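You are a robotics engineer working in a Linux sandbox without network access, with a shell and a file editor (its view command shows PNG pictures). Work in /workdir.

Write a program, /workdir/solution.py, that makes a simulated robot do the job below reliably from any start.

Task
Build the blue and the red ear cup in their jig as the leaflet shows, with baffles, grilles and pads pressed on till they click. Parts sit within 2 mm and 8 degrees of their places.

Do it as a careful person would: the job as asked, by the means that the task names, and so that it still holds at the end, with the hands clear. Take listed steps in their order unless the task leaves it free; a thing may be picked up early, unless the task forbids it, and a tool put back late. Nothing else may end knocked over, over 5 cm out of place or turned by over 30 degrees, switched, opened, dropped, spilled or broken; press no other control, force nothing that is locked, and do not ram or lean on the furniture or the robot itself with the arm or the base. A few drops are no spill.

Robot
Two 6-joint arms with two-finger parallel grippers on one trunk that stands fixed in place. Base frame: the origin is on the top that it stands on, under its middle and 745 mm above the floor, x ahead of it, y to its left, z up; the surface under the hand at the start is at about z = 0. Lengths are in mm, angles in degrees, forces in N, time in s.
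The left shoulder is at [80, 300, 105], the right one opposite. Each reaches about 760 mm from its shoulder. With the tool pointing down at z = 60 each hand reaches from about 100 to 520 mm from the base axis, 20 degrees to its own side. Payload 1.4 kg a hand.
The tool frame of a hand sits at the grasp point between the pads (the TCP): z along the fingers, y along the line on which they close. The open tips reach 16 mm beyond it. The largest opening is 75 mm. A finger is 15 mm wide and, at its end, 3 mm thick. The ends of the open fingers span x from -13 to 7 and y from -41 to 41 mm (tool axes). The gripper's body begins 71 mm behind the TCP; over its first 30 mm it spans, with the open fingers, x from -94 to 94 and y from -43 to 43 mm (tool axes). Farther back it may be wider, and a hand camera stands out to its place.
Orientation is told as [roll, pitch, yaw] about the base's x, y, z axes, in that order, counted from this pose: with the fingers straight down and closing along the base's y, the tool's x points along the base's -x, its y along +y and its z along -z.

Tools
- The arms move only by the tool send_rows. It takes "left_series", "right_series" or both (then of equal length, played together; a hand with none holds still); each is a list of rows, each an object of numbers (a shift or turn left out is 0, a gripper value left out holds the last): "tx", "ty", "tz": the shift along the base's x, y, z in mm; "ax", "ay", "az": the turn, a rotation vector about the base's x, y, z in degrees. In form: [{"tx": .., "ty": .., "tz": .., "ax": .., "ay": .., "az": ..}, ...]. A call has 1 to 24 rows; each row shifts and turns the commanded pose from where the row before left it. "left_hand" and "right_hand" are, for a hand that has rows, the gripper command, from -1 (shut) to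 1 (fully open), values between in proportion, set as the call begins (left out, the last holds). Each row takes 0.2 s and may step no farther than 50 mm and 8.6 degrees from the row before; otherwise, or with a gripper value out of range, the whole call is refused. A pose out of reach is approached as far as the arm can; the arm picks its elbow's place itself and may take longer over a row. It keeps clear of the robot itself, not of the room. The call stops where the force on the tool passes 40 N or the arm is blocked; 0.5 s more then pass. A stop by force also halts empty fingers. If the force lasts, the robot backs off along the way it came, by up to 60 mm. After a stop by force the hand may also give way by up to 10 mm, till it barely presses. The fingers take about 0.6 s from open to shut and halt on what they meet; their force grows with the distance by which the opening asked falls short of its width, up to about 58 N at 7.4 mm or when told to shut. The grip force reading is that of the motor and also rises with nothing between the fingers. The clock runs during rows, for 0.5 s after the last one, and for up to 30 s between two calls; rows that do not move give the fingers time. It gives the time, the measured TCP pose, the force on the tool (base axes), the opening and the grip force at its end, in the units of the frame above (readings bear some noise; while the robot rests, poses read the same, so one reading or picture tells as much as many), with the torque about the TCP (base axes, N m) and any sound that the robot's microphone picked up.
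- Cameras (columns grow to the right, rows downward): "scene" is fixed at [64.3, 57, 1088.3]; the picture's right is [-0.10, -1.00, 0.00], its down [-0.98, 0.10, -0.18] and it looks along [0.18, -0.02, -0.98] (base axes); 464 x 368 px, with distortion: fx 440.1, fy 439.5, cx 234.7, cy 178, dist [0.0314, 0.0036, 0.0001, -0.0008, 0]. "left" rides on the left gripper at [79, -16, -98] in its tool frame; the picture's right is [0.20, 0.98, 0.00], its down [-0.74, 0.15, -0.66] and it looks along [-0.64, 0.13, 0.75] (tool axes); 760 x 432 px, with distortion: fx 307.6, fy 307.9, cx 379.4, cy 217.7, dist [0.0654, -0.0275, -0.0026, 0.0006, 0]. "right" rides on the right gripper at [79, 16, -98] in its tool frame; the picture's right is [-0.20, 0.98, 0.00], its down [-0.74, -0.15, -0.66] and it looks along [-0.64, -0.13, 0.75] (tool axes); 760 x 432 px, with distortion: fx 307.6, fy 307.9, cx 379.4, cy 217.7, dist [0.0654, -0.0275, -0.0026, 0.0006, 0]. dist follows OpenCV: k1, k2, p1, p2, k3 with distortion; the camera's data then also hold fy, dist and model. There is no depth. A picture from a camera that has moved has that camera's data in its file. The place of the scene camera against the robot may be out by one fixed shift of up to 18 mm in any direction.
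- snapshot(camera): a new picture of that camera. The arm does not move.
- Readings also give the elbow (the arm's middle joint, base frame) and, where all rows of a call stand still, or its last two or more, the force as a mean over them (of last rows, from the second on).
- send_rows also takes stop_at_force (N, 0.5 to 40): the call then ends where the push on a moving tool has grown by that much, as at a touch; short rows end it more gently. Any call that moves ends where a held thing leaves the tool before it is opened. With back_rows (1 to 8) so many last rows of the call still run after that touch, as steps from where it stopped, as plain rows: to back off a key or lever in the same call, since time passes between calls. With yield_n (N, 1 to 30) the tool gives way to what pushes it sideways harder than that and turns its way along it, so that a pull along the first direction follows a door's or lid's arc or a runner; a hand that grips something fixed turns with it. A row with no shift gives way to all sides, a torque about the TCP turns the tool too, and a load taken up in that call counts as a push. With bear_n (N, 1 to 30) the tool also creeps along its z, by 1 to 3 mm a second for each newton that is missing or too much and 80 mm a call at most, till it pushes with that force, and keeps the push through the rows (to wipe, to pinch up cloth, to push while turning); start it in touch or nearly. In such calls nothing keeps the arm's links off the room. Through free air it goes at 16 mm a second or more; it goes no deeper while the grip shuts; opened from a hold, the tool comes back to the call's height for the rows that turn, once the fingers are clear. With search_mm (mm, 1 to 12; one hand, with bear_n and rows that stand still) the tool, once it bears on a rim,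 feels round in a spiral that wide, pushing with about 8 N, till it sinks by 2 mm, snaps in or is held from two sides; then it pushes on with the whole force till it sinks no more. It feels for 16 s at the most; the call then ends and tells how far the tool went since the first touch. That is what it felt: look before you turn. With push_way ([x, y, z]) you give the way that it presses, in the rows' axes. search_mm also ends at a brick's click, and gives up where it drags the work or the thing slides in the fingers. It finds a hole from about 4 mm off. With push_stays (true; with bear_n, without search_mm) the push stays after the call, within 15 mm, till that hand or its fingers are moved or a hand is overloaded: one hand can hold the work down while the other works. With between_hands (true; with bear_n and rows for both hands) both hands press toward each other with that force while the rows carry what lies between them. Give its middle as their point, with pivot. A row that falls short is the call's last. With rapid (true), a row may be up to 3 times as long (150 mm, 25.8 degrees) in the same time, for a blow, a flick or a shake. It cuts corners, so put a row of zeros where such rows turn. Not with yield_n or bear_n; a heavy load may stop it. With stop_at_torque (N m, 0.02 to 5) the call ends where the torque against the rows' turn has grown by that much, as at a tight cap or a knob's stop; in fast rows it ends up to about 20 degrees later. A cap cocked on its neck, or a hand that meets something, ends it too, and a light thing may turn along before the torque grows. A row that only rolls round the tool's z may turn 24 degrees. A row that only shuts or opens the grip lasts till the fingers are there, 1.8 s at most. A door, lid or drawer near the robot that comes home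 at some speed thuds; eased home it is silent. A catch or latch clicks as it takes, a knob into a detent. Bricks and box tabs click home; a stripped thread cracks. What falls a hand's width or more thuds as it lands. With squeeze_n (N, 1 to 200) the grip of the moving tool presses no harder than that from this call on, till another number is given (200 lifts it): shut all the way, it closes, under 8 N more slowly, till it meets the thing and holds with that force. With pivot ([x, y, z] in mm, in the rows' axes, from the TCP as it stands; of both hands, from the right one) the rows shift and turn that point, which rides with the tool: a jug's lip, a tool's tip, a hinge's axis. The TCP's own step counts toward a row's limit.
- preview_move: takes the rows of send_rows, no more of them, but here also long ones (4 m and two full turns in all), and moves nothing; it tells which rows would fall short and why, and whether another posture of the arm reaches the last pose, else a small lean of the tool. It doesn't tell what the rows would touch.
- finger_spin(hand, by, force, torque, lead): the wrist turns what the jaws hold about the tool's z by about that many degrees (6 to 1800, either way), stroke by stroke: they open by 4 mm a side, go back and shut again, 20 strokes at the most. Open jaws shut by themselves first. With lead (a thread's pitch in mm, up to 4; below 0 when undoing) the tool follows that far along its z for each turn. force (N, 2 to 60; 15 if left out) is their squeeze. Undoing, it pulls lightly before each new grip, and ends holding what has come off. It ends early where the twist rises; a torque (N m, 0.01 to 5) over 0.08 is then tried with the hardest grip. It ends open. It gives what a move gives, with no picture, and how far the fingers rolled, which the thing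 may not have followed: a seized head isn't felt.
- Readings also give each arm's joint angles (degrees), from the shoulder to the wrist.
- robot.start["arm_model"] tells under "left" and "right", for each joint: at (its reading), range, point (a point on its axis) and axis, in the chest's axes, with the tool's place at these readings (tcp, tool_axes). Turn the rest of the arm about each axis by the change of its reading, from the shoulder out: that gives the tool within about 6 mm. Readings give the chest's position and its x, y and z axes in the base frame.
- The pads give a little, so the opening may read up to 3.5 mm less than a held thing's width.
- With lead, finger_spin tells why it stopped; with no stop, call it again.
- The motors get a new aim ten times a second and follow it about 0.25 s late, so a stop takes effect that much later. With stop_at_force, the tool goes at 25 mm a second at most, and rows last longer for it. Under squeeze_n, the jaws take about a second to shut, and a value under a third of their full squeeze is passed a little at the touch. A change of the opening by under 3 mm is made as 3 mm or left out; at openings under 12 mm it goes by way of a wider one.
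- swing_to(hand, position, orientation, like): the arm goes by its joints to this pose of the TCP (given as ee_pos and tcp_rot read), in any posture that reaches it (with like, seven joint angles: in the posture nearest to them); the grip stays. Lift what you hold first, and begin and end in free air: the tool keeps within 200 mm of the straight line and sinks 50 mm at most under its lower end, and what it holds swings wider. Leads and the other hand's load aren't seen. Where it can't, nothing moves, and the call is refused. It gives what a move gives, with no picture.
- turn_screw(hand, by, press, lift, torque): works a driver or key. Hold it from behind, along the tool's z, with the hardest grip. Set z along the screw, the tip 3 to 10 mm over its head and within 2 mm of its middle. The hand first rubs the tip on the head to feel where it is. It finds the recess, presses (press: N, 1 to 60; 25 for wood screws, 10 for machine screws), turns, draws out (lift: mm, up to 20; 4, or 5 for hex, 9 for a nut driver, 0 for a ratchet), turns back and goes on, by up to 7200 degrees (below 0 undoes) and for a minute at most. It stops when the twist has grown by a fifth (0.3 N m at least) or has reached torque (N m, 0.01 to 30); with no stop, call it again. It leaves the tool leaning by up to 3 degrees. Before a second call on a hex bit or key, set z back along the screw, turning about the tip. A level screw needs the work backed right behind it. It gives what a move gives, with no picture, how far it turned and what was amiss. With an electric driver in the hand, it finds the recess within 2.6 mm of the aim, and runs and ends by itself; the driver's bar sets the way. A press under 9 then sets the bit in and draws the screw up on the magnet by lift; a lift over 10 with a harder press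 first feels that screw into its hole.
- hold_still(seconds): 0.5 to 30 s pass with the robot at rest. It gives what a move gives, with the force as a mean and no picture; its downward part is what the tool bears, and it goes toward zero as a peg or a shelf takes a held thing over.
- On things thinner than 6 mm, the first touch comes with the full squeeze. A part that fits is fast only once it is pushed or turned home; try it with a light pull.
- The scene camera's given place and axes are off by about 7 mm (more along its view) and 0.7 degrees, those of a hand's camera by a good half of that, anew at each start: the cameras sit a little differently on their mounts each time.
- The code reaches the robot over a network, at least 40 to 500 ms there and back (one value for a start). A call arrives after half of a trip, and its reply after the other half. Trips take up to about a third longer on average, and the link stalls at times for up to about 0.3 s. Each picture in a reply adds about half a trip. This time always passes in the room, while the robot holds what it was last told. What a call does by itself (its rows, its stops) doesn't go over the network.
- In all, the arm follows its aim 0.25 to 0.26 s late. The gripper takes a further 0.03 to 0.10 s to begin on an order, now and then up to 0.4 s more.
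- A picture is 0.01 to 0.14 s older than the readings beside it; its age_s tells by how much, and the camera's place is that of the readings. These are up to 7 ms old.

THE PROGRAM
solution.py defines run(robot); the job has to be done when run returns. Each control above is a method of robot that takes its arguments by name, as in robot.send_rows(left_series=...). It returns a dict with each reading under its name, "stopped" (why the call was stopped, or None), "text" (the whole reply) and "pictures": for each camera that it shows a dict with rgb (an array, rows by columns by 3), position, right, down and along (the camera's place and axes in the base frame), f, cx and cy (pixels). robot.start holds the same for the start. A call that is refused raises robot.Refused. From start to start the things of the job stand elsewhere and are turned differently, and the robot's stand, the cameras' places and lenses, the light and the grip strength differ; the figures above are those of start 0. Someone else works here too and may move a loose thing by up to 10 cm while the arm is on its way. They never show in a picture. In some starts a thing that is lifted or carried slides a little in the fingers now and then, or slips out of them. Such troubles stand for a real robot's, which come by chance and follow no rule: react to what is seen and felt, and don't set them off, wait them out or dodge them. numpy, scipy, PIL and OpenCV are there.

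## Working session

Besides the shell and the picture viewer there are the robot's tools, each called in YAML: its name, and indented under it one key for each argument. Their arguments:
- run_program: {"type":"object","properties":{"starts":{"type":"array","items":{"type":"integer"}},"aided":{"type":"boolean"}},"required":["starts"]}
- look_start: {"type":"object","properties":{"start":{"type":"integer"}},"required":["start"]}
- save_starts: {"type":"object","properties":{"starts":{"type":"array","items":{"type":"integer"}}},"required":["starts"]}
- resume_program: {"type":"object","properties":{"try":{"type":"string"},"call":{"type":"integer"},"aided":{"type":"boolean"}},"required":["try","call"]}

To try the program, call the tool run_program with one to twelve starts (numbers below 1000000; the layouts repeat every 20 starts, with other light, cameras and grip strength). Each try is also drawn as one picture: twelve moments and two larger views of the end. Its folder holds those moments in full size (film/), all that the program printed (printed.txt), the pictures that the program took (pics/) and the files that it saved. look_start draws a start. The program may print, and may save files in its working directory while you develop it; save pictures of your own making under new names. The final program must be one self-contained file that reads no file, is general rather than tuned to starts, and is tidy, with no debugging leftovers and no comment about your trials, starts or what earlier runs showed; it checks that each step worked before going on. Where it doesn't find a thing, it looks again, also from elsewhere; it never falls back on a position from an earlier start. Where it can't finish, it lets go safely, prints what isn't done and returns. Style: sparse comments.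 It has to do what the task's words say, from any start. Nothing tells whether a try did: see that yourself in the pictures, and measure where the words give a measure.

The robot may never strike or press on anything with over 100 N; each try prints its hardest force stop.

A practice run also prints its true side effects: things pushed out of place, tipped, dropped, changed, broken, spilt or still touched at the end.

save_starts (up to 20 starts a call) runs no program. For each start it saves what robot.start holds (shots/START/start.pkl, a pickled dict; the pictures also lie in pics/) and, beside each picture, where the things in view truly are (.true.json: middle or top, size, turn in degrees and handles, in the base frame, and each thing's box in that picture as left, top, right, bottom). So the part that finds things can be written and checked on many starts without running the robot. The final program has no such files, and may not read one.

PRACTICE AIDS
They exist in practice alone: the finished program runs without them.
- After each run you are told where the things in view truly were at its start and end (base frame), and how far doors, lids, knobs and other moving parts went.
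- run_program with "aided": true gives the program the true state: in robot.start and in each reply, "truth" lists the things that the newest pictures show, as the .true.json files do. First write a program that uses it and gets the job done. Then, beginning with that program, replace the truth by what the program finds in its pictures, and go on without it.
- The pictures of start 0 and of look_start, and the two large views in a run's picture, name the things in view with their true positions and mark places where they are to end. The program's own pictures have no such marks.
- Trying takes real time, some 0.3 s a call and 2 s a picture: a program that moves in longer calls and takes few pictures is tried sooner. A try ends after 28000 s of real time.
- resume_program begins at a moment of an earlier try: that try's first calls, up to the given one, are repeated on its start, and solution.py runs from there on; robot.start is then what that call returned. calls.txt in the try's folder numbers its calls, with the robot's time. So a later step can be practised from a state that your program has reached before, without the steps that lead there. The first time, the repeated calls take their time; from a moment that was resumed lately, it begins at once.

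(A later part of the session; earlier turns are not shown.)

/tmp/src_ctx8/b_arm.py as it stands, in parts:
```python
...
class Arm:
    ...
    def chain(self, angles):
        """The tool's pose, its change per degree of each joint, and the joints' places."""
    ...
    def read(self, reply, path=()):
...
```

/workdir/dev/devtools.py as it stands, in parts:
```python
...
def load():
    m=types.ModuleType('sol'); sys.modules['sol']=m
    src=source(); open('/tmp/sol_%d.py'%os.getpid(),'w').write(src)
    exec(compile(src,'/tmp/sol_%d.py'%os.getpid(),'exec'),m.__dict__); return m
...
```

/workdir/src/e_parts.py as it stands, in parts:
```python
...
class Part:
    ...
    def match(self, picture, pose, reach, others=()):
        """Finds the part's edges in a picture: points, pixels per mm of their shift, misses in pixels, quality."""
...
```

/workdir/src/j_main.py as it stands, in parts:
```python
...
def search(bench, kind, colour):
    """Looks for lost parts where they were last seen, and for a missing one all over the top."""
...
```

```bash
cd /workdir; cat src/i_handle.py
```

```text
# ---------------------------------------------------------------- taking and putting

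# To feel the rim that guides a part: how far aside the part is set on it, and the radius of the edge that touches.
FEELERS = {"lens": (4.0, 4.8), "board": (5.5, 1.5), "driver": (4.0, 10.0)}
# Where to try, in steps along and across the view, till a part drops in.
TRIES = [(0, 0), (0, 0), (-1, 0), (1, 0), (0, 0), (0, 1), (0, -1), (-2, 0), (2, 0), (0, 0), (-1, 1), (1, -1), (1, 1), (-1, -1)]
HOVER = 2.2
# Ways in which a part may have moved in the fingers: degrees about the grip, and millimetres toward the tips.
SLIPS = [(0, 0), (0, 4), (-12, 0), (12, 0), (-25, 0), (25, 0), (0, 8)]
# The opening of the fingers for pressing on a part.
PRESS_GAPS = {"shell": 50.5, "lens": 9, "board": 3, "baffle": 36, "driver": 26, "grille": 26, "pad": 41}
CLICKING = ("baffle", "grille", "pad")


def lose(bench, part):
    """Forgets a part that is not where it was believed to be; gives the trouble to raise."""
    if part in bench.parts:
        bench.parts.remove(part)
        bench.lost.append(part.middle)
    return Trouble("a %s is not where it was" % part.kind)


def beside(bench, part):
    return [p for p in bench.parts if p is not part and np.linalg.norm((p.middle - part.middle)[:2]) < 85]


def sight(bench, picture, part, reaches, leeway, least=0.35):
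    """Fits a part afresh to one picture; False if it is not seen there."""
    before = part.pose
    part.fit([picture], reaches, leeway, beside(bench, part), slack=0.01)
    trace("sight", part, picture, step_between(before, part.pose))  # DEV
    if part.agreement < least:
        part.pose = before
    return part.agreement >= least


def gripping(arm):
    return arm.held is not None and abs(arm.gap - arm.width + 1.5) < 4.5


def sight_held(bench, arm, picture, afresh=True):
    """Measures how the part sits in the fingers, afresh or only if it has slid; True if it has."""
    part = arm.held
    believed = part.pose = picture.tool @ arm.in_hand
    if not gripping(arm):
        raise Trouble("a %s has slipped" % part.kind)
    middle = part.middle
    sight(bench, picture, part, (2, 1, 0.7), [1, 1, 0.8, 0.7, 0.7, 2], 0.25)
    fits = [(max(part.agreement, 0.3) + 0.13, part.pose)]
    for swing, slide in SLIPS if part.agreement < 0.5 else SLIPS[:1]:
        part.pose = picture.tool @ frame(turn(Y * swing), (TIP + slide) * Z) @ shifted(arm.in_hand, -TIP * Z)
        sight(bench, picture, part, (5, 3, 2, 1, 0.7), [3, 3, 3, 6, 6, 6], 0)
        fits.append((part.agreement - abs(swing) / 400 - slide / 80, part.pose))
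    part.pose = max(fits, key=lambda f: f[0])[1]
    slid = (np.linalg.norm(np.cross(part.middle - middle, unit(middle - picture.pose[:3, 3]))) > 0.6
            or np.linalg.norm(step_between(believed, part.pose)[3:]) > 2.5)
    trace("slid" if slid else "held", step_between(arm.in_hand, inverse(picture.tool) @ part.pose).round(1), np.round([f[0] for f in fits], 2))  # DEV
    if afresh or slid:
        arm.in_hand = inverse(picture.tool) @ part.pose
    part.pose = picture.tool @ arm.in_hand
    return slid


def in_cup(bench, colour, kind):
    return next((p for p in bench.parts if p.cup == colour and p.kind == kind), None)


def seat_of(bench, colour, kind):
    return bench.jig @ frame(p=(0, NEST_Y[colour], SEATS[kind]))


def look_at_cup(bench, arm, colour, afresh=True):
    """A picture, with the arm's pose made to agree with the jig and the cup in it."""
    picture, shell = arm.look(), in_cup(bench, colour, "shell")

    def agree(change):
        arm.local = change @ arm.local
        picture.update()
        if arm.held:
            arm.held.pose = picture.tool @ arm.in_hand

    agree(np.eye(4))
    if afresh or not shell:
        near = [p for p in bench.parts if np.linalg.norm(p.middle - bench.jig[:3, 3]) < 150]
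        seen, _, count, share = fit_jig(picture, bench.jig, (13, 9, 6, 4, 2, 2), [4, 4, 3, 0.7, 0.7, 0.7],
                                        lambda points: np.any([p.hides(picture, points) for p in near], 0))
        trace("anchor", count, round(share, 2), step_between(bench.jig, seen).round(2))  # DEV
        if count >= 40 and share > 0.4:
            agree(bench.jig @ inverse(seen))
    if shell:
        seat = shell.pose
        if sight(bench, picture, shell, (2, 1, 0.7), ([0.8, 0.8, 0.6] if afresh else [0.3, 0.3, 0.15]) + [0.05] * 3, 0.3):
            agree(frame(p=(seat - shell.pose)[:3, 3]))
        shell.pose = seat
    return picture


def come_down(arm, target, across, along):
    """Lowers the hand to a pose without going beyond it."""
    for _ in range(2):
        arm.move(shifted(target, 3 * Z), pace=8, rest=1, care=1)
        if arm.settle(target, across=across, along=along) < 2.7:
            break


def as_gripped(part, in_hand):
    """How a part comes to lie between the pads as they shut on it."""
    middle = frame(p=Z * (GRIPS[part.kind][1] + 2))
    held = in_hand @ middle
    R = held[:3, :3]
    if part.kind == "board":
        wall = R[:, np.argmax(np.abs(R[1, :2]))]
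        R = turn_onto(wall, Y * np.sign(wall[1])) @ R
    else:
        R = turn_onto(R[:, 2], R[:, 2] * [1, 0, 1]) @ R
    return frame(R, held[:3, 3] * [1, 0, 1]) @ inverse(middle)


def take(bench, part, move):
    arm, hold = move.arm, move.hold
    bench.park(bench.other(arm))
    tool = part.pose @ hold.tool
    bench.failed.append((part.kind, arm, tool))
    if not any(bench.go(arm, shifted(tool, way_out(tool) * up), move.opening) for up in (40, 32, 24)):
        raise Trouble("there is no clear way to a " + part.kind)
    picture = arm.look()
    if not sight(bench, picture, part, (4, 3, 2, 1), [5, 5, 1.5, 3, 3, 8], 0.35 if part.sought or part.kind == "grille" else 0.55):
        raise lose(bench, part)
    for other in beside(bench, part):
        if not other.cup:
            sight(bench, picture, other, (3, 2, 1), [4, 4, 1.5, 2, 2, 5], 0.5)
    tool = part.pose @ hold.tool
    arm.move(shifted(tool, way_out(tool) * (part.shape.height - GRIPS[part.kind][1] + 4.5)), pace=10, rest=2, care=1)
    if not sight(bench, arm.look(), part, (2, 1, 0.7), [2, 2, 1, 2, 2, 3]) and part.agreement < 0.15:
        raise lose(bench, part)
    come_down(arm, part.pose @ hold.tool, *((1.2, 0.9) if part.kind in ("shell", "pad") else (0.8, 0.5)))
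    trace("miss", step_between(part.pose @ hold.tool @ frame(p=TIP * Z), arm.pose @ frame(p=TIP * Z)).round(1))  # DEV
    before, arm.held, arm.width = arm.pose, part, hold.width
    arm.in_hand = as_gripped(part, inverse(before) @ part.pose)
    arm.fingers(0, squeeze_n=GRIPS[part.kind][2], rest=7)
    trace("gripped", part.kind, hold.width, arm.gap)  # DEV
    if gripping(arm) and np.linalg.norm((arm.pose - before)[:2, 3]) < 3.5:
        arm.move(shifted(arm.pose, 22 * Z), pace=8, rest=2)
    if (arm.pose - before)[2, 3] < 10:
        arm.held = None
        arm.fingers(move.opening, rest=4)
        raise Trouble("the fingers caught on something by a " + part.kind)
    sight_held(bench, arm, arm.look())
    bench.failed.pop()
    part.checked = False


def let_go(arm, up):
    """Stops leaning on the held part, opens and rises; opens wider if the fingers catch."""
    arm.send([arm.ease()] * 2)
    arm.held.pose = arm.pose @ arm.in_hand
    arm.held, low = None, arm.pose[2, 3]
    for wider in (LET_GO, 2 * LET_GO):
        if arm.pose[2, 3] < low + up / 3:
            arm.fingers(arm.width + wider, rest=4)
            arm.move(shifted(arm.pose, up * Z), pace=6, rest=2)


def carry(bench, arm, goal, heights=(28, 18)):
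    """Takes the held part to over a pose; False if there is no clear way."""
    return any(bench.go(arm, shifted(goal, up * Z) @ inverse(arm.in_hand)) for up in heights)


def set_down(bench, arm, goal):
    """Sets the held part down on the mat."""
    part = arm.held
    sight_held(bench, arm, arm.look())
    tool = inverse(arm.in_hand)
    come_down(arm, shifted(goal, (3 - lowest_of(goal, part, tool, arm.width)) * Z) @ tool, 2.0, 1.0)
    arm.sink(4)
    let_go(arm, 35)
    if part.tilt < 12:
        part.pose = frame(turn_onto(part.pose[:3, 2], Z) @ part.pose[:3, :3], part.pose[:3, 3] * [1, 1, 0])
    if 12 < part.tilt < 172 or not sight(bench, arm.look(), part, (5, 3, 2, 1), [4, 4, 2, 8, 8, 8], 0.55):
        lose(bench, part)


def off_seat(bench, picture, part, colour):
    """How far the part is from its seat, across the line of sight: sideways and upward."""
    miss = part.pose[:3, 3] - seat_of(bench, colour, part.kind)[:3, 3] + (part.pose[:3, 2] - Z) * part.shape.height
    ray = unit(part.middle - picture.pose[:3, 3])
    sideways = unit(np.cross(ray, Z))
    upward = np.cross(sideways, ray)
    return np.array([miss @ sideways, miss @ upward / upward[2]])


def rests_well(bench, picture, part, colour, highest):
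    sideways, upward = off_seat(bench, picture, part, colour)
    askew = angle_between(np.abs(part.pose[:3, 0] @ bench.jig[:3, :3]) * [1, 1, 0], Y) if part.kind == "board" else 0
    trace("rests", part.kind, (part.pose - seat_of(bench, colour, part.kind))[:3, 3].round(2), round(part.tilt, 1), round(sideways, 2), round(upward, 2), round(askew, 1))  # DEV
    return abs(sideways) < 1.6 and -2.5 < upward < highest + 0.6 and part.tilt < 3 + 45 / part.shape.radius and askew < 4


class Insertion:
    """Sets the held part, turned as R, into its place in the cup."""

    def __init__(self, bench, arm, colour, R):
        self.bench, self.arm, self.colour, self.part = bench, arm, colour, arm.held
        self.seat = frame(R, seat_of(bench, colour, self.part.kind)[:3, 3])
        self.mouth, self.engaged, _ = MOUTHS[self.part.kind]
        self.clear = max(self.mouth, SHAPES["shell"].height - SEATS[self.part.kind] if self.part.kind != "shell" else 0)
        self.ray, self.felt = None, False

    def tool(self, shift):
        return shifted(self.seat, shift) @ inverse(self.arm.in_hand)

    @property
    def height(self):
        return (self.arm.pose @ self.arm.in_hand - self.seat)[2, 3]

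    def look(self, afresh=False):
        picture = look_at_cup(self.bench, self.arm, self.colour, afresh)
        if sight_held(self.bench, self.arm, picture, afresh):
            self.felt = False
        self.ray = unit(self.part.middle - picture.pose[:3, 3])
        return picture

    def hover(self, shift, across):
        target = self.tool(shift)
        if np.linalg.norm((target - self.arm.pose)[:3, 3]) > 3.5:
            self.arm.move(target, pace=5, rest=1, care=1)
        self.arm.settle(target, self.arm.in_hand[:3, 3], across, 1.0, 1.2)

    def lift(self):
        self.arm.move(shifted(self.arm.pose, (self.mouth + HOVER - self.height) * Z), pace=3, rest=2)

    def approach(self):
        bench, arm = self.bench, self.arm
        if not carry(bench, arm, self.seat, (self.clear + 22, self.clear + 14)):
            raise Trouble("there is no clear way to the %s cup" % self.colour)
        self.look(True)
        tool = self.tool((self.engaged + 1) * Z)
        if hand_cost(bench, tool, arm.width + LET_GO - 2, self.part) + lean_cost(tool) == np.inf:
            raise Trouble("a %s sits badly in the fingers" % self.part.kind)
        self.hover((self.clear + 5) * Z, 1.0)
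        self.look(True)

    def feel(self):
        """Rests the part on the rim, whose height tells how far from the camera it is."""
        arm, (aside, radius) = self.arm, FEELERS[self.part.kind]
        side = min((way * unit(np.cross(self.ray, Z)) for way in (1, -1)),
                   key=lambda side: hand_cost(self.bench, self.tool(aside * side + self.mouth * Z), arm.width, self.part))
        self.hover(aside * side + (self.mouth + HOVER + 1) * Z, 0.8)
        arm.sink(HOVER + 1)
        self.look()
        edge = ring(radius) @ self.part.pose[:3, :3].T
        above = self.height + edge[edge @ side > 0, 2].min() - self.mouth
        trace("felt", round(above, 2), round(self.part.tilt, 1), (self.part.pose - self.seat)[:3, 3].round(1), self.ray.round(2))  # DEV
        if abs(above) < 3.5 and (self.part.pose - self.seat)[:3, 3] @ side > 0.6 * aside:
            arm.in_hand = shifted(arm.in_hand, -above / self.ray[2] * self.ray @ arm.pose[:3, :3])
            self.felt = True
        self.lift()

    def line_up(self, offset):
        for _ in range(4):
            way = self.arm.drift(self.seat[:3, 3] + self.mouth * Z)
            self.hover(offset + self.mouth * Z - HOVER * way, 0.3)
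            self.look()
            miss = (self.part.pose - self.seat)[:3, 3] + way * (self.height - self.mouth) - self.mouth * Z - offset
            trace("aim", offset.round(1), miss.round(2), round(self.height, 2), round(self.part.tilt, 1))  # DEV
            if np.linalg.norm(miss) < 0.45 and self.part.tilt < 2.5:
                break

    def run(self):
        """Lets go of the part once it has dropped past the rim."""
        self.approach()
        for count, (along, across) in enumerate(TRIES):
            if self.part.kind in FEELERS and (not self.felt or count % 5 == 4):
                self.feel()
            ahead = unit(self.ray * [1, 1, 0])
            self.line_up(0.6 * (along * ahead + across * np.cross(Z, ahead)))
            self.arm.sink(self.height)
            self.look()
            trace("sunk", self.part.kind, count, (self.part.pose - self.seat)[:3, 3].round(2), round(self.part.tilt, 1))  # DEV
            if self.height < self.engaged and np.linalg.norm((self.part.pose - self.seat)[:2, 3]) < 3:
                return let_go(self.arm, self.clear + 16)
            self.lift()
        raise Trouble("a %s does not go into the %s cup" % (self.part.kind, self.colour))


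def hand_over(bench, arm, colour, wanted):
    """Takes the empty hand over a cup, its fingers down and turned about as wanted; False if it can't."""
    place = seat_of(bench, colour, "shell")[:3, 3] + 68 * Z
    options = [(abs((heading - wanted + 90) % 180 - 90) / 15, frame(hand_axes(heading, 4), place))
               for _, heading in headings(arm, place)]
    tool = cheapest(options, lambda tool: posture_cost(bench, arm, tool, 0), lambda tool: robot_cost(bench, arm, tool))[1]
    return tool is not None and bench.go(arm, tool)


def seated(bench, arm, part, colour, highest, votes):
    """Whether a part rests on its seat, or no more than so much over it, by the votes of what was felt and up to three views."""
    seat, made_out = seat_of(bench, colour, part.kind)[:3, 3], part.clicked
    for view in range(3):
        if view and not hand_over(bench, arm, colour, arm.heading + 55):
            continue
        picture = look_at_cup(bench, arm, colour)
        believed, level = part.pose, frame(turn_onto(part.pose[:3, 2], Z) @ part.pose[:3, :3], seat)
        fits = []
        for favour, pose, reaches, leeway in ((0.1, level, (1.5, 1, 0.7), [0.6, 0.6, 1, 0.7, 0.7, 4]),
                                              (0, shifted(level, 2 * Z), (4, 2, 1, 0.7), [2, 2, 2, 6, 6, 6]),
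                                              (0, believed, (4, 2, 1, 0.7), [2, 2, 2, 6, 6, 6])):
            part.pose = pose
            sight(bench, picture, part, reaches, leeway, 0)
            fits.append((part.agreement + favour, part.pose))
        agreement, part.pose = max(fits, key=lambda f: f[0])
        if agreement > 0.45:
            made_out = True
            votes += 1 if rests_well(bench, picture, part, colour, highest) else -1
        else:
            part.pose = believed
        if abs(votes) > 1:
            break
    if not made_out:
        raise lose(bench, part)
    return votes > 0


def press(bench, arm, part, colour, forces):
    """Presses on a part in the cup with growing force, till it clicks."""
    seat = seat_of(bench, colour, part.kind)
    R = hand_axes(arm.heading)
    tool = frame(R, np.r_[seat[:2, 3], part.pose[2, 3] + part.shape.height] - TIP * R[:, 2])
    arm.move(shifted(tool, max((arm.pose - tool)[2, 3], 8) * Z), pace=8, gap=PRESS_GAPS[part.kind], rest=2)
    before = arm.snaps
    come_down(arm, shifted(tool, (2.5 + part.tilt / 4) * Z), 0.8, 1.3)
    arm.sink(3)
    for force in forces:
        if arm.snaps > before or arm.force[2] > 36:
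            break
        arm.bear(force)
        trace("press", force, step_between(tool @ frame(p=TIP * Z), arm.pose @ frame(p=TIP * Z)).round(1), arm.force)  # DEV
    part.clicked |= arm.snaps > before and part.kind in CLICKING
    arm.bear(0, rows=3)
    arm.move(shifted(tool, 25 * Z), pace=8, rest=2)


def near_seat(bench, part, colour):
    miss = (part.pose - seat_of(bench, colour, part.kind))[:3, 3]
    return np.hypot(*miss[:2]) < 3 and abs(miss[2]) < 6 and part.tilt < 15


def send_home(bench, arm, part, colour, dropped_in):
    """Sees to it that a part that lies in the cup is home, and notes it."""
    part.checked = True
    home = seated(bench, arm, part, colour, MOUTHS[part.kind][2], int(dropped_in))
    for forces in ((2, 4), (4, 8, 12)):
        if not home and near_seat(bench, part, colour):
            # One finger is to meet the high side first.
            if part.tilt > 2 and hand_over(bench, arm, colour, np.degrees(np.arctan2(part.pose[1, 2], part.pose[0, 2])) + 90):
                look_at_cup(bench, arm, colour)
            press(bench, arm, part, colour, forces)
            home = seated(bench, arm, part, colour, MOUTHS[part.kind][2], 0)
    if home and part.kind in CLICKING:
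        for attempt in range(2):
            if not part.clicked and (not attempt or hand_over(bench, arm, colour, arm.heading + 70)):
                if attempt:
                    look_at_cup(bench, arm, colour)
                press(bench, arm, part, colour, (5, 10, 15, 20, 25, 30, 35, 40))
        home = part.clicked and seated(bench, arm, part, colour, 1.0, 2)
    if not home:
        raise Trouble("a %s does not sit well in the %s cup" % (part.kind, colour))
    part.cup, part.pose = colour, frame(turn_onto(part.pose[:3, 2], Z) @ part.pose[:3, :3], seat_of(bench, colour, part.kind)[:3, 3])
    if part.kind == "baffle":
        in_cup(bench, colour, "shell").shape = CLOSED_CUP
        bench.covered += [p for p in bench.parts if p.cup == colour and p.kind != "shell"]
        bench.parts = [p for p in bench.parts if p not in bench.covered]
```

```bash
cd /workdir; cat src/j_main.py; cat dev/devtools.py; cat dev/ed.py; cat dev/ins.py; cat dev/lg.py; ls runs | tail -5; ls runs/030
```

```text
# ---------------------------------------------------------------- the job

def needed(bench):
    """The (kind, colour) pairs of the parts that are not known yet."""
    wanted = [(kind, colour if kind in ("shell", "baffle") else None) for kind in SEATS for colour in NEST_Y]
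    for part in bench.parts + bench.covered:
        wanted.remove((part.kind, part.colour))
    return wanted


def take_stock(bench, pictures, middle=None):
    """Looks for the unknown parts in these pictures, about a place or on the whole top."""
    half = np.array([150, 150]) if middle is not None else np.array([335, TABLE_HALF])
    middle = middle[:2] if middle is not None else np.array([385, bench.jig[1, 3]])
    found = find_parts(needed(bench), pictures, bench.ground, bench.parts, middle - half, middle + half)
    for part in found:
        bench.ground.account_for(part)
        part.sought = pictures is not bench.pictures
        trace("found", part.kind, part.colour, part.middle.round(1), round(part.tilt), round(part.agreement, 2))  # DEV
    bench.parts += found


def look_about(bench, arm, place):
    """Pictures of a place from several sides."""
    out = place - arm.foot
    distance, bearing = np.hypot(*out[:2]), np.degrees(np.arctan2(out[1], out[0])) * arm.sign
    lean = float(np.clip((distance - 330) / 9, 0, 25))
    taken = []
    for twist, height in ((0, 150), (60, 130), (-60, 130)):
        if bench.visit(arm, np.clip(distance, 200, 400), bearing, height, twist * (1 - lean / 40), lean, gap=0):
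            taken.append(arm.look())
    return taken


def look_again(bench):
    pictures = []
    for arm in bench.arms:
        bench.park(bench.other(arm))
        pictures += look_round(bench, arm)
    take_stock(bench, pictures)


def search(bench, kind, colour):
    """Looks for lost parts where they were last seen, and for a missing one all over the top."""
    while bench.lost:
        place = bench.lost.pop()
        arm = nearest_arm(bench, place)
        bench.park(bench.other(arm))
        take_stock(bench, look_about(bench, arm, place), place)
    if not loose(bench, kind, colour):
        look_again(bench)
    if not loose(bench, kind, colour):
        raise Trouble("no %s was found for the %s cup" % (kind, colour))


def loose(bench, kind, colour):
    """The loose parts that would do: first one that lies in the cup, then those on its side."""
    return sorted((p for p in bench.parts if p.kind == kind and p.colour in (None, colour) and not p.cup),
                  key=lambda p: (not near_seat(bench, p, colour), -p.middle[1] * NEST_Y[colour]))


def nearest_arm(bench, place):
    return min(bench.arms, key=lambda arm: arm.distance_to(place))


def plan_aside(bench, part, taker=None):
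    """The best move of a part to a free place from which the taker can get it."""
    spots = {arm: free_spots(bench, part, [arm, taker or arm]) for arm in bench.arms}
    return plan_move(bench, part, lambda arm, hold: spot_poses(arm, part, hold, spots[arm], part.tilt + 4))


def move_aside(bench, part, move):
    trace("plan aside", part.kind, part.middle.round(), move and (move.arm.side, move.hold.azimuth, move.hold.lean, move.goal[:3, 3].round()))  # DEV
    if move is None:
        raise lose(bench, part)
    take(bench, part, move)
    part.shunts += 1
    if not carry(bench, move.arm, move.goal):
        raise Trouble("there is no clear way to a free place")
    set_down(bench, move.arm, move.goal)


def free_hand(bench, arm):
    """Puts down what the hand still holds: on a free place, or else where it is."""
    part, hold = arm.held, Hold(arm.held.kind, 0, 0)
    hold.tool, hold.width = inverse(arm.in_hand), arm.width
    hold.lean = np.degrees(np.arctan2(-hold.tool[2, 0], -hold.tool[2, 2]))
    poses = spot_poses(arm, part, hold, free_spots(bench, part, [arm]), 181)
    for _ in range(3):
        goal = way_down(bench, arm, part, hold, poses)[1]
        if goal is not None and carry(bench, arm, goal):
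            return set_down(bench, arm, goal)
        poses = [(cost, pose) for cost, pose in poses if pose is not goal]
    for _ in range(3):
        if arm.sink(40):
            break
    let_go(arm, 35)


def advance(bench, kind, colour):
    """Makes one move toward having this kind of part in the cup."""
    search(bench, kind, colour)
    seat, part = seat_of(bench, colour, kind), loose(bench, kind, colour)[0]
    arm = nearest_arm(bench, seat[:3, 3])
    for other in bench.parts:
        if not other.cup and other is not part and np.linalg.norm((other.middle - seat[:3, 3])[:2]) < NEST_ROOM + other.shape.radius:
            return move_aside(bench, other, plan_aside(bench, other)[1])
    if near_seat(bench, part, colour) and (part.clicked or not part.checked):
        bench.park(bench.other(arm))
        if hand_over(bench, arm, colour, arm.heading):
            return send_home(bench, arm, part, colour, False)
    cost, move = plan_move(bench, part, lambda arm, hold: seat_poses(arm, part, hold, seat))
    trace("plan", kind, colour, part.middle.round(), round(cost, 1), move and (move.arm.side, move.hold.azimuth, move.hold.lean))  # DEV
    if cost > 6:
        cost_aside, aside = plan_aside(bench, part, arm)
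        if cost_aside + 4 + 5 * part.shunts < cost:
            return move_aside(bench, part, aside)
    if move is None:
        other = min((p for p in beside(bench, part) if not p.cup), default=part, key=lambda p: np.linalg.norm(p.middle - part.middle))
        return move_aside(bench, other, None if other is part else plan_aside(bench, other)[1])
    take(bench, part, move)
    snaps = move.arm.snaps
    bench.failed.append((kind, move.arm, move.goal @ move.hold.tool))
    Insertion(bench, move.arm, colour, move.goal[:3, :3]).run()
    part.clicked = kind in CLICKING and move.arm.snaps > snaps
    if move.arm.distance_to(seat[:3, 3]) < 420:
        send_home(bench, move.arm, part, colour, True)
    else:
        bench.park(move.arm)


def clear_hands(bench):
    """Takes the hands up and empties them."""
    for arm in bench.arms:
        if arm.held:
            arm.held.pose = arm.pose @ arm.in_hand
            arm.fingers(0, rest=5)
            if arm.gap < 1.5:
                lose(bench, arm.held)
                arm.held = None
            elif not gripping(arm):
                arm.width = arm.gap + 1.5
        if arm.pose[2, 3] < 70:
            arm.move(shifted(arm.pose, (75 - arm.pose[2, 3]) * Z), pace=8, rest=2)
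        if arm.held:
            free_hand(bench, arm)


def survey(bench):
    for arm in bench.arms:
        if arm.pose[0, 3] > 330:
            arm.move(shifted(arm.pose, [-130, 0, 35]))
    for arm in bench.arms:
        if not arm.calibrated:
            bench.park(bench.other(arm))
            get_bearings(bench, arm)
            bench.pictures += look_round(bench, arm)
            arm.calibrated = True
    bench.ground = Ground(bench.jig, bench.pictures)
    take_stock(bench, bench.pictures)
    if needed(bench):
        look_again(bench)


def persist(bench, attempts, step, done):
    """Repeats a step till its aim is reached, clearing the hands after each mishap."""
    troubled = False
    for _ in range(attempts):
        if done():
            break
        try:
            if troubled:
                clear_hands(bench)
            troubled = False
            step()
        except (Trouble, bench.robot.Refused) as trouble:
            print("Trying again:", trouble)
            trace("TROUBLE", trouble)  # DEV
            troubled = True
    return done()


def withdraw(bench):
    clear_hands(bench)
    for arm in bench.arms:
        bench.park(arm)


def run(robot):
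    bench = Bench(robot)
    trace("bench", bench)  # DEV
    steps = [(kind, colour) for kind in SEATS for colour in NEST_Y]
    if persist(bench, 3, lambda: survey(bench), lambda: bool(bench.parts)):
        while steps and persist(bench, 14, lambda: advance(bench, *steps[0]),
                                lambda: steps[0] in [(p.kind, p.cup) for p in bench.parts + bench.covered]):
            steps.pop(0)
    persist(bench, 3, lambda: withdraw(bench), lambda: all(arm.parked is arm.angles and not arm.held for arm in bench.arms))
    print("Not done: " + ", ".join("%s %s" % step[::-1] for step in steps) if steps else "Both cups are built.")
import numpy as np, pickle, time, glob, os, sys, types
def source(dev=True):
    s=''.join(open(f).read() for f in sorted(glob.glob('/workdir/src/[a-z]_*.py')))
    if not dev: s=''.join(l for l in s.splitlines(True) if not l.rstrip().endswith('# DEV'))
    return s
def load():
    m=types.ModuleType('sol'); sys.modules['sol']=m
    src=source(); open('/tmp/sol_%d.py'%os.getpid(),'w').write(src)
    exec(compile(src,'/tmp/sol_%d.py'%os.getpid(),'exec'),m.__dict__); return m
class Rec:
    def __init__(s,m,robot):
        s.m=m; s.robot=robot; s.f=open('log.txt','w',buffering=1); s.t0=time.time(); s.pics=[]; s.sends=[]; s.sights=[]; m.trace=s; s.n=0; s.truth=None; s.troubles=0; s.most=7; s.cap=4000
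        np.set_printoptions(precision=2,suppress=True,linewidth=220)
        s.truths=[]; snap=robot.snapshot
        def snapshot(**k):
            r=snap(**k); s.truths.append(r.get('truth')); return r
        robot.snapshot=snapshot
    def __call__(s,kind,*a):
        if kind=='bench': s.bench=a[0]; return
        if kind=='picture':
            p,d=a; p.index=len(s.pics); s.pics.append(p); s.f.write(f'  pic {p.index} {p.arm.side}\n'); return
        if kind=='sight':
            part,p,step=a; s.sights.append((p.index,part.kind,part.colour,s.m.inverse(p.pose)@part.pose,part.agreement))
            T=[t for t in s.truths[p.index] or [] if KIND.get(t['name'])==part.kind]
            t=T and min(T,key=lambda t:np.linalg.norm(t['centre']-part.middle))
            s.f.write(f"  sight {part.kind} pic {p.index} agr {part.agreement:.2f} at {part.middle.round(1)} tilt {part.tilt:.1f} moved {step[:3].round(1)}"+(f" TRUE {t['centre']} t{t['tilt']} y{t['yaw']}" if t else '')+"\n"); return
        if kind=='send':
            arm,aims,before,r,o=a; s.n+=1
            ex=[l for l in r['text'].split('\n') if not l.startswith(('left_','right_','chest','time_s')) and 'joints allow' not in l]
            s.truth=r.get('truth',s.truth)
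            s.sends.append((arm.side,aims[-1],before,arm.angles,arm.force,arm.moment,r['time_s']))
            T=arm.pose
            s.f.write(f"    {r['time_s']:.0f}s {arm.side[0]} n{len(aims)} tip {(T[:3,3]+16*T[:3,2]).round(1)} F {arm.force} gap {arm.gap} {o if o else ''} {ex if ex else ''}\n"); return
        if kind=='clear': return
        s.f.write(f'[{time.time()-s.t0:.0f}] '+kind+' '+' '.join(str(x) for x in a)+'\n')
        s.troubles+=kind=='TROUBLE'
        if s.troubles>=s.most or time.time()-s.t0>s.cap: s.most=s.cap=1e9; raise SystemError('dev guard')
    def save(s,bench,**more):
        for a in bench.arms: a.robot=a.reply=None
        r=bench.robot; bench.robot=None
        for p in s.pics:
            for k in('free','cache','unspeckled'): p.__dict__.pop(k,None)
        pickle.dump(dict(bench=bench,pics=s.pics,sends=s.sends,sights=s.sights,truths=s.truths,start={k:v for k,v in s.robot.start.items()},**more),open('data.pkl','wb'))
def unpickle(run):
    d=pickle.load(open(f'/workdir/runs/{run}/data.pkl','rb'))
    m=sys.modules['sol']; b=d['bench']
    for p in d['pics']:
        if not hasattr(p,'lag'): p.lag=p.slack*m.LAG
    if len(b.arms[0].errors)==26:
        for arm in b.arms: arm.gains=np.ones(3,np.float32); e=arm.errors; arm.errors=np.r_[e[:12],np.zeros(10),e[20:25]]
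        b.jig=m.calibrate(b.arms,d['pics'],b.jig)
        for arm in b.arms: m.balance_colours(arm,[p for p in d['pics'] if p.arm is arm and p.jig_view is not None],b.jig)
    for p in d['pics']: p.free=p.free_of_hand()
    return d
KIND={'cup shell':'shell','lamp lens':'lens','round lamp board':'board','speaker driver':'driver','baffle ring':'baffle','speaker grille':'grille','ear pad':'pad'}
def truth_parts(m,truth):
    out=[]; seen={}
    for t in truth:
        k=KIND.get(t['name'])
        if k is None: continue
        n=seen[k]=seen.get(k,-1)+1
        p=m.Part(k,('blue','red')[n%2] if k in('shell','baffle') else None,m.frame(m.turn([0,0,t['yaw']]),np.array(t['centre'])-[0,0,m.SHAPES[k].height/2]))
        if t['tilt']==0: p.pose[2,3]=t['foot_top_z'][0]
        p.t=t; out.append(p)
    return out
def layout_truth(n):
    import json
    return (lambda d:d if isinstance(d,list) else d['things'])(json.load(open(f'/workdir/shots/{n%20}/pics/000_scene.true.json')))
def overlay(m,pic,part,size=300,half=None,gamma=.7,others=()):
    import cv2
    c=pic.project(part.middle); h=half or (part.shape.radius+7)*pic.scale_at(part.middle)*1.15; k=size/2/h
    im=cv2.warpAffine(pic.raw,np.array([[k,0,size/2-k*c[0]],[0,k,size/2-k*c[1]]]),(size,size),flags=cv2.INTER_CUBIC)
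    im=((im/255.)**gamma*255).astype(np.uint8)
    f=part.match(pic,part.pose,1.5,others)
    for q,e,w in zip(pic.project(m.apply(part.pose,f[:,:3])),f[:,6],f[:,7]):
        cv2.circle(im,tuple(np.int32((k*(q-c)+size/2)*4)),5,(255,255,0) if w>.3 and abs(e)<.9 else (255,0,255),-1,cv2.LINE_AA,2)
    return im
def sheet(ims,cols,path='/tmp/v.png'):
    import cv2
    ims=list(ims)
    while len(ims)%cols: ims.append(ims[0]*0)
    cv2.imwrite(path,np.vstack([np.hstack(ims[i:i+cols]) for i in range(0,len(ims),cols)])[...,::-1])
def sub(path, old, new, count=1):
    path='/workdir/src/'+[f for f in __import__('os').listdir('/workdir/src') if f.startswith(path)][0]
    s=open(path).read(); assert old in s, (path, old); open(path,'w').write(s.replace(old,new,count))
def between(path, a, b, new):
    path='/workdir/src/'+[f for f in __import__('os').listdir('/workdir/src') if f.startswith(path)][0]
    s=open(path).read(); i=s.index(a); j=s.index(b,i) if b else len(s); open(path,'w').write(s[:i]+new+s[j:])
"""ins.py RUN..: one line for each insertion"""
import sys,glob,re
num=lambda s:[float(x) for x in re.findall(r'-?\d+\.?\d*(?:e-?\d+)?',s)]
for r in sys.argv[1:]:
  for run in sorted(glob.glob(f'/workdir/runs/*{r}*')):
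    print(run.split('/')[-1]); line=''; t=0; t0=0
    for l in open(run+'/log.txt'):
        k=re.match(r'\s+(\d+)s ',l)
        if k:
            t=int(k[1])
            if 'heard' in l: line+=' <'+re.search(r"heard: (\w+)",l)[1]+('' if 'snap' not in l else ' %.0f'%num(l.split(' F ')[1])[2])+'>'
            continue
        w=l.split()
        if len(w)<2 or not l.startswith('['): continue
        if w[1]=='plan':
            if line: print(f'{line} {t-t0}s')
            line=' '+' '.join(w[2:4])+(' '+re.search(r"'(l|r)",l)[1] if "('" in l else ''); t0=t
        if w[1]=='felt': line+=f' f{float(w[2]):.1f}'
        if w[1]=='slid': line+=' S'
        if w[1]=='sunk': v=num(l.split(w[2],1)[1]); line+=f' h{v[3]:.1f}'+(f't{v[4]:.0f}' if v[4]>4 else '')
        if w[1]=='rests': v=num(l.split(w[2],1)[1]); line+=f' r({v[4]:.1f},{v[5]:.1f},t{v[3]:.0f})'
        if w[1] in('TROUBLE','EXC'): line+=' !'+' '.join(w[2:])[:40]
    print(f'{line} {t-t0}s end {t}')
"""lg.py RUN [-a] [-k PATTERN] [-f FROM] [-n LINES]: the log after the survey"""
import sys,glob,re,argparse
ap=argparse.ArgumentParser(); ap.add_argument('run'); ap.add_argument('-a',action='store_true'); ap.add_argument('-k'); ap.add_argument('-x'); ap.add_argument('-f',default=r'\] plan'); ap.add_argument('-n',type=int,default=150); ap.add_argument('-w',type=int,default=170); ap.add_argument('-b',type=int,default=0)
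o=ap.parse_args()
L=open(sorted(glob.glob(f'/workdir/runs/*{o.run}'))[-1]+'/log.txt').read().split('\n')
L=[re.sub(r' +',' ',l).replace('[ ','[') if l.startswith('[') else l for l in L]
i=next(i for i,l in enumerate(L) if re.search(o.f,l)); n=0
for l in L[max(i-o.b,0):]:
    if l.startswith('  pic'): continue
    if o.k:
        if not re.search(o.k,l): continue
    elif not o.a and (re.match(r'    \d+s ',l) and "['" not in l and '["' not in l or re.search(r'\] (go|settle) ',l)): continue
    if o.x and re.search(o.x,l): continue
    l=re.sub(r'np\.(int64|float64)','',l); l=re.sub(r'(\.\d\d)\d+',r'\1',l); l=re.sub(r' +',' ',l).replace('[ ','[').replace(' ]',']'); l=re.sub(r'^\[\d+\] ','',l)
    print(l[:o.w]); n+=1
    if n>=o.n: break
030_start72
030_start76
030_start77
030_start78
030_start79ls: cannot access 'runs/030': No such file or directory
```

```bash
cd /workdir; cp -r src /tmp/src_ctx9; ls runs/030_start79; cat > /tmp/a.py <<'E'
import sys; sys.path.insert(0,'dev')
import devtools as D, numpy as np
m=D.load(); np.set_printoptions(precision=2,suppress=True,linewidth=200)
import pickle
d=pickle.load(open('/workdir/runs/030_start79/data.pkl','rb'))
arm=d['bench'].arms[0]
for side,aim,before,ang,F,M,t in d['sends']:
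    if side=='left' and 755<t<815: print(round(t,1),ang,aim-ang, arm.chain(ang)[0][:3,3])
E
python /tmp/a.py; awk '$1+0>=1' runs/030_start79/calls.txt | grep -n -E ' (76[0-9]|77[0-9]|78[0-9]|79[0-9])\.[0-9]' | cut -c1-200 | head -40
```

```text
calls.txt
data.pkl
film
film.png
log.txt
pics
printed.txt
solution.py
758.0 [ 32.65  -1.98 128.9   74.34  84.97  14.77] [ 0.13  0.88  0.54 -0.82 -0.7   0.69] [144.28 215.38  62.82]
759.7 [ 32.47  -3.27 126.65  77.36  85.27  14.67] [-0.19 -0.66 -0.66  0.51  0.36 -0.5 ] [146.39 215.58  75.82]
761.9 [ 45.7   -5.89 104.01  81.35  90.5    0.6 ] [ 0.45 -0.96 -0.52  0.38  0.63 -0.34] [201.9  156.   151.91]
765.1 [ 35.7  -10.53 112.61  76.94  90.51  50.9 ] [-0.3  -0.93  0.83 -0.61 -0.09  0.84] [203.59 156.61 131.11]
769.2 [ 52.39 -10.47 112.39  77.05  90.59 -30.21] [ 0.27  0.09  0.14 -0.02  0.19 -1.82] [195.09 163.71 132.21]
770.8 [ 55.9   -9.76 112.43  77.16  90.99 -49.  ] [ 0.18  0.4   0.81  0.53  0.49 -1.06] [201.6  155.2  130.42]
792.2 [ 26.12 -19.59 133.63  74.35  83.81  18.58] [-0.19 -0.63  0.67 -0.66 -0.89  1.86] [139.1  225.7   79.72]
794.0 [ 21.68 -19.9  138.99  71.69  82.21  33.39] [-0.97  0.07  1.12 -0.71 -1.08  2.16] [129.49 222.29  62.3 ]
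795.9 [ 20.49 -17.78 144.72  63.69  81.11  31.3 ] [-1.4   0.49  0.91 -0.69 -0.91  1.14] [128.4  222.9   33.51]
797.4 [ 19.72 -15.87 145.42  61.64  80.86  31.73] [-1.47  0.27  1.25 -0.81 -0.99  1.96] [130.7  222.32  26.62]
798.5 [ 20.9  -14.3  145.4   60.68  81.02  31.09] [-1.12 -0.75 -0.06  0.64 -0.11  0.87] [130.6  221.2   23.11]
799.8 [ 20.8  -13.7  145.38  60.97  81.01  29.7 ] [-0.27 -0.56 -0.06 -0.22 -0.01  1.39] [128.8  223.    22.81]
800.8 [ 20.77 -13.66 145.38  60.72  81.05  29.49] [-0.37 -0.26 -0.07  0.22 -0.06  1.01] [129.69 222.99  22.34]
801.9 [ 20.77 -13.66 145.35  60.74  81.05  29.3 ] [-0.36 -0.23 -0.04  0.01 -0.02  0.98] [129.79 223.09  22.43]
802.9 [ 21.   -13.67 145.31  60.75  81.1   29.28] [-0.57 -0.22 -0.04  0.01 -0.07  0.85] [129.69 222.9   22.52]
804.0 [ 20.69 -13.17 145.25  60.75  81.08  28.93] [-0.06 -0.66 -0.02  0.03  0.01  1.25] [129.7  223.61  22.03]
805.0 [ 20.6  -13.48 145.26  60.74  81.01  28.52] [-0.12 -0.02 -0.08  0.03  0.05  1.4 ] [130.11 223.71  22.43]
806.2 [ 20.59 -13.49 145.24  60.76  81.03  28.42] [-0.17 -0.22 -0.05  0.   -0.03  1.17] [130.2  223.8   22.52]
807.3 [ 20.71 -12.9  145.24  60.76  81.1   28.49] [-0.33 -0.75 -0.08  0.03 -0.09  1.1 ] [129.3  224.1   21.72]
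808.3 [ 18.78 -15.76 145.69  61.3   80.79  30.72] [-0.72 -0.87  1.14  0.59 -0.97  3.02] [131.28 224.21  25.33]
809.4 [ 19.82 -14.66 145.66  61.04  80.79  30.34] [-0.87 -0.57 -0.04  0.09 -0.02  1.1 ] [129.5  223.32  23.63]
810.4 [ 19.83 -13.76 145.65  60.86  81.08  30.01] [-0.15 -0.89 -0.06  0.1  -0.23  1.2 ] [129.2  224.52  22.03]
811.5 [ 20.43 -14.67 145.64  60.89  81.1   29.88] [-0.62  0.5  -0.06 -0.03 -0.04  1.18] [129.6  223.5   23.21]
812.5 [ 20.24 -13.59 145.64  60.77  81.05  29.71] [-0.16 -1.07 -0.08  0.1   0.03  1.3 ] [128.71 224.12  21.72]
813.7 [ 20.1  -14.38 145.63  60.73  81.1   29.5 ] [-0.12  0.3  -0.06  0.06 -0.06  1.35] [130.19 224.1   22.63]
814.8 [ 20.02 -13.86 145.62  60.74  81.09  29.39] [-0.1  -0.65 -0.06  0.01 -0.02  1.28] [129.59 224.51  22.03]
766:766 761.9 s send_rows
767:767 762.0 s snapshot
768:768 762.3 s preview_move
769:769 765.1 s send_rows
770:770 765.3 s snapshot
771:771 765.5 s preview_move
772:772 769.2 s send_rows
773:773 770.8 s send_rows
774:774 771.0 s snapshot
775:775 778.5 s preview_move
776:776 779.1 s preview_move
777:777 779.6 s preview_move
778:778 779.9 s preview_move
779:779 780.2 s preview_move
780:780 780.3 s preview_move
781:781 780.5 s preview_move
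782:782 785.0 s preview_move
783:783 785.6 s preview_move
784:784 786.0 s preview_move
785:785 786.6 s preview_move
786:786 786.8 s preview_move
787:787 787.0 s preview_move
788:788 787.2 s preview_move
789:789 787.5 s preview_move
790:790 788.0 s preview_move
791:791 788.1 s preview_move
792:792 788.3 s preview_move
793:793 788.5 s preview_move
794:794 792.2 s send_rows
795:795 794.0 s send_rows
796:796 794.2 s snapshot
797:797 795.9 s send_rows
798:798 796.1 s snapshot
799:799 797.4 s send_rows
800:800 798.5 s send_rows
801:801 799.8 s send_rows
```

```bash
cd /workdir; cat > /tmp/a.py <<'E'
import sys; sys.path.insert(0,'dev')
import devtools as D, numpy as np, glob
m=D.load(); np.set_printoptions(precision=2,suppress=True,linewidth=200)
import pickle
for run in sorted(glob.glob('/workdir/runs/030_*')):
    try: d=pickle.load(open(run+'/data.pkl','rb'))
    except Exception as e: print(run,e); continue
    print(run)
    if run.endswith('64'): print(d['bench'].arms[0].limits)
    for s in ('left','right'):
        S=[x for x in d['sends'] if x[0]==s]
        # taps: small moves
        L=np.array([np.r_[t,aim-ang,np.abs(ang-bef).max()] for _,aim,bef,ang,F,M,t in S])
        small=L[L[:,7]<1.0]
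        out=[]
        for i in range(0,len(small),25):
            c=small[i:i+25]; med=np.median(c[:,1:7],0)-m.FRICTION.mean(0)
            if np.abs(med[[0,3,4,5]]).max()>0.25 or np.abs(med).max()>0.6: out.append((round(c[0,0]),med))
        print(' ',s,len(small),*out[:6],sep='\n     ')
    del d
E
python /tmp/a.py
```

```text
/workdir/runs/030_start64
[[-148.  -88.    2.  -88.    2. -118.]
 [ 173.  118.  175.   88.  178.  118.]]
 
     left
     161
     (939, array([-0.01,  0.23,  0.15, -0.26,  0.1 , -0.01]))
 
     right
     168
/workdir/runs/030_start68
 
     left
     169
 
     right
     158
     (953, array([ 0.03,  1.78,  0.1 , -0.11, -0.  , -0.  ]))
/workdir/runs/030_start70
 
     left
     144
 
     right
     194
     (1028, array([-0.01,  0.66,  0.03, -0.02,  0.01, -0.01]))
/workdir/runs/030_start72
 
     left
     128
 
     right
     295
     (610, array([ 0.  ,  0.84,  0.25, -0.22,  0.01, -0.04]))
     (999, array([ 0.01,  1.22,  0.12, -0.17,  0.1 , -0.  ]))
     (1232, array([-0.01,  0.86,  0.06, -0.05,  0.  ,  0.02]))
     (1318, array([ 0.03,  0.83,  0.09, -0.15,  0.02, -0.01]))
/workdir/runs/030_start76
 
     left
     153
     (834, array([-0.02,  4.27,  2.72, -4.33,  0.87, -0.27]))
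 
     right
     119
/workdir/runs/030_start77
 
     left
     137
 
     right
     156
     (1326, array([-0.05,  2.54,  1.18, -0.86,  0.17, -0.09]))
/workdir/runs/030_start78
 
     left
     95
 
     right
     61
/workdir/runs/030_start79
 
     left
     1422
     (567, array([ 0.03,  0.04,  0.56, -0.59, -0.  ,  0.01]))
     (692, array([-0.1 ,  0.  ,  0.02, -0.01, -0.03,  1.18]))
     (850, array([-0.03,  0.03, -0.  ,  0.  , -0.01,  1.64]))
     (887, array([ 0.  , -0.  , -0.  ,  0.  , -0.  ,  1.74]))
     (920, array([-0.01,  0.01, -0.  ,  0.  ,  0.  ,  1.85]))
     (953, array([-0.01,  0.01, -0.  ,  0.  ,  0.  ,  1.68]))
 
     right
     191
     (2937, array([-0.02,  1.54,  0.01, -0.03,  0.01, -0.01]))
```

```bash
cd /workdir; cat > /tmp/a.py <<'E'
import sys; sys.path.insert(0,'dev')
import devtools as D, numpy as np, glob, re
m=D.load(); np.set_printoptions(precision=2,suppress=True,linewidth=200)
import pickle
for run in sorted(glob.glob('/workdir/runs/030_*')):
    d=pickle.load(open(run+'/data.pkl','rb'))
    L=open(run+'/log.txt').read().split('\n'); i=-1; G=[]
    for l in L:
        if re.match(r'    \d+s ',l): i+=1
        if re.search(r'\] go ',l) and not l.rstrip().endswith(('False','None')): G.append(i)
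    A=np.array([d['sends'][i][1]-d['sends'][i][3]-m.FRICTION.mean(0) for i in G])
    print(run[-2:],len(A),np.percentile(np.abs(A),50,axis=0),np.percentile(np.abs(A),95,axis=0),np.abs(A).max(0))
    del d
E
python /tmp/a.py; grep -n -E 'out of reach|blocked' runs/030_start77/log.txt runs/030_start64/log.txt | cut -c1-420 | head -20
```

```text
64 91 [0.27 0.92 0.74 0.48 0.47 0.64] [0.63 1.62 1.61 1.08 0.79 1.12] [0.8  2.46 2.89 1.32 0.89 1.24]
68 95 [0.2  1.01 0.73 0.52 0.39 0.55] [0.49 1.55 1.49 1.01 0.69 0.91] [0.82 2.21 1.91 1.5  0.82 1.16]
70 100 [0.21 0.89 0.7  0.47 0.34 0.66] [0.59 1.58 1.49 1.07 0.6  1.09] [0.77 1.69 2.18 1.41 0.83 1.2 ]
72 114 [0.28 0.96 0.69 0.56 0.43 0.58] [0.49 1.38 1.1  0.83 0.68 0.92] [0.71 1.5  1.56 1.99 0.77 1.07]
76 91 [0.13 0.88 0.72 0.49 0.49 0.53] [0.38 1.41 1.16 0.97 0.78 0.79] [0.46 1.56 1.53 1.11 0.9  0.93]
77 95 [0.27 0.81 0.73 0.61 0.39 0.63] [0.53 1.48 1.45 1.25 0.6  0.94] [0.69 2.14 2.14 1.73 0.66 1.08]
78 90 [0.31 0.85 0.72 0.45 0.42 0.66] [0.61 1.61 1.44 1.11 0.69 1.05] [0.81 1.95 1.92 1.46 0.77 1.28]
79 103 [0.25 0.89 0.81 0.59 0.51 0.66] [0.58 1.42 1.25 1.02 0.76 2.73] [1.39 1.63 1.51 1.16 1.08 3.24]
runs/030_start77/log.txt:1028:    886s l n6 tip [ 78.3 138.3  79.2] F [ 0.2  2.7 -1.1] gap 53.5 {'left_hand': 0.43999999999999995} ['stops so far: 1', "stopped in row 4 (left hand): the arm was blocked (arm near the robot's body); the commanded pose is now the measured one"]
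runs/030_start77/log.txt:1029:[997] TROUBLE the left arm was stopped (stopped in row 4 (left hand): the arm was blocked (arm near the robot's body); the commanded pose is now the measured one)
runs/030_start64/log.txt:1535:    973s r n10 tip [ 185.1 -298.4   77.3] F [-2.1 -0.5 -1.8] gap 71.9 {'right_hand': 0.9199999999999999} ['stops so far: 1', "stopped in row 8 (right hand): the arm was blocked (arm near the robot's body); the commanded pose is now the measured one"]
runs/030_start64/log.txt:1536:[976] TROUBLE the right arm was stopped (stopped in row 8 (right hand): the arm was blocked (arm near the robot's body); the commanded pose is now the measured one)
```

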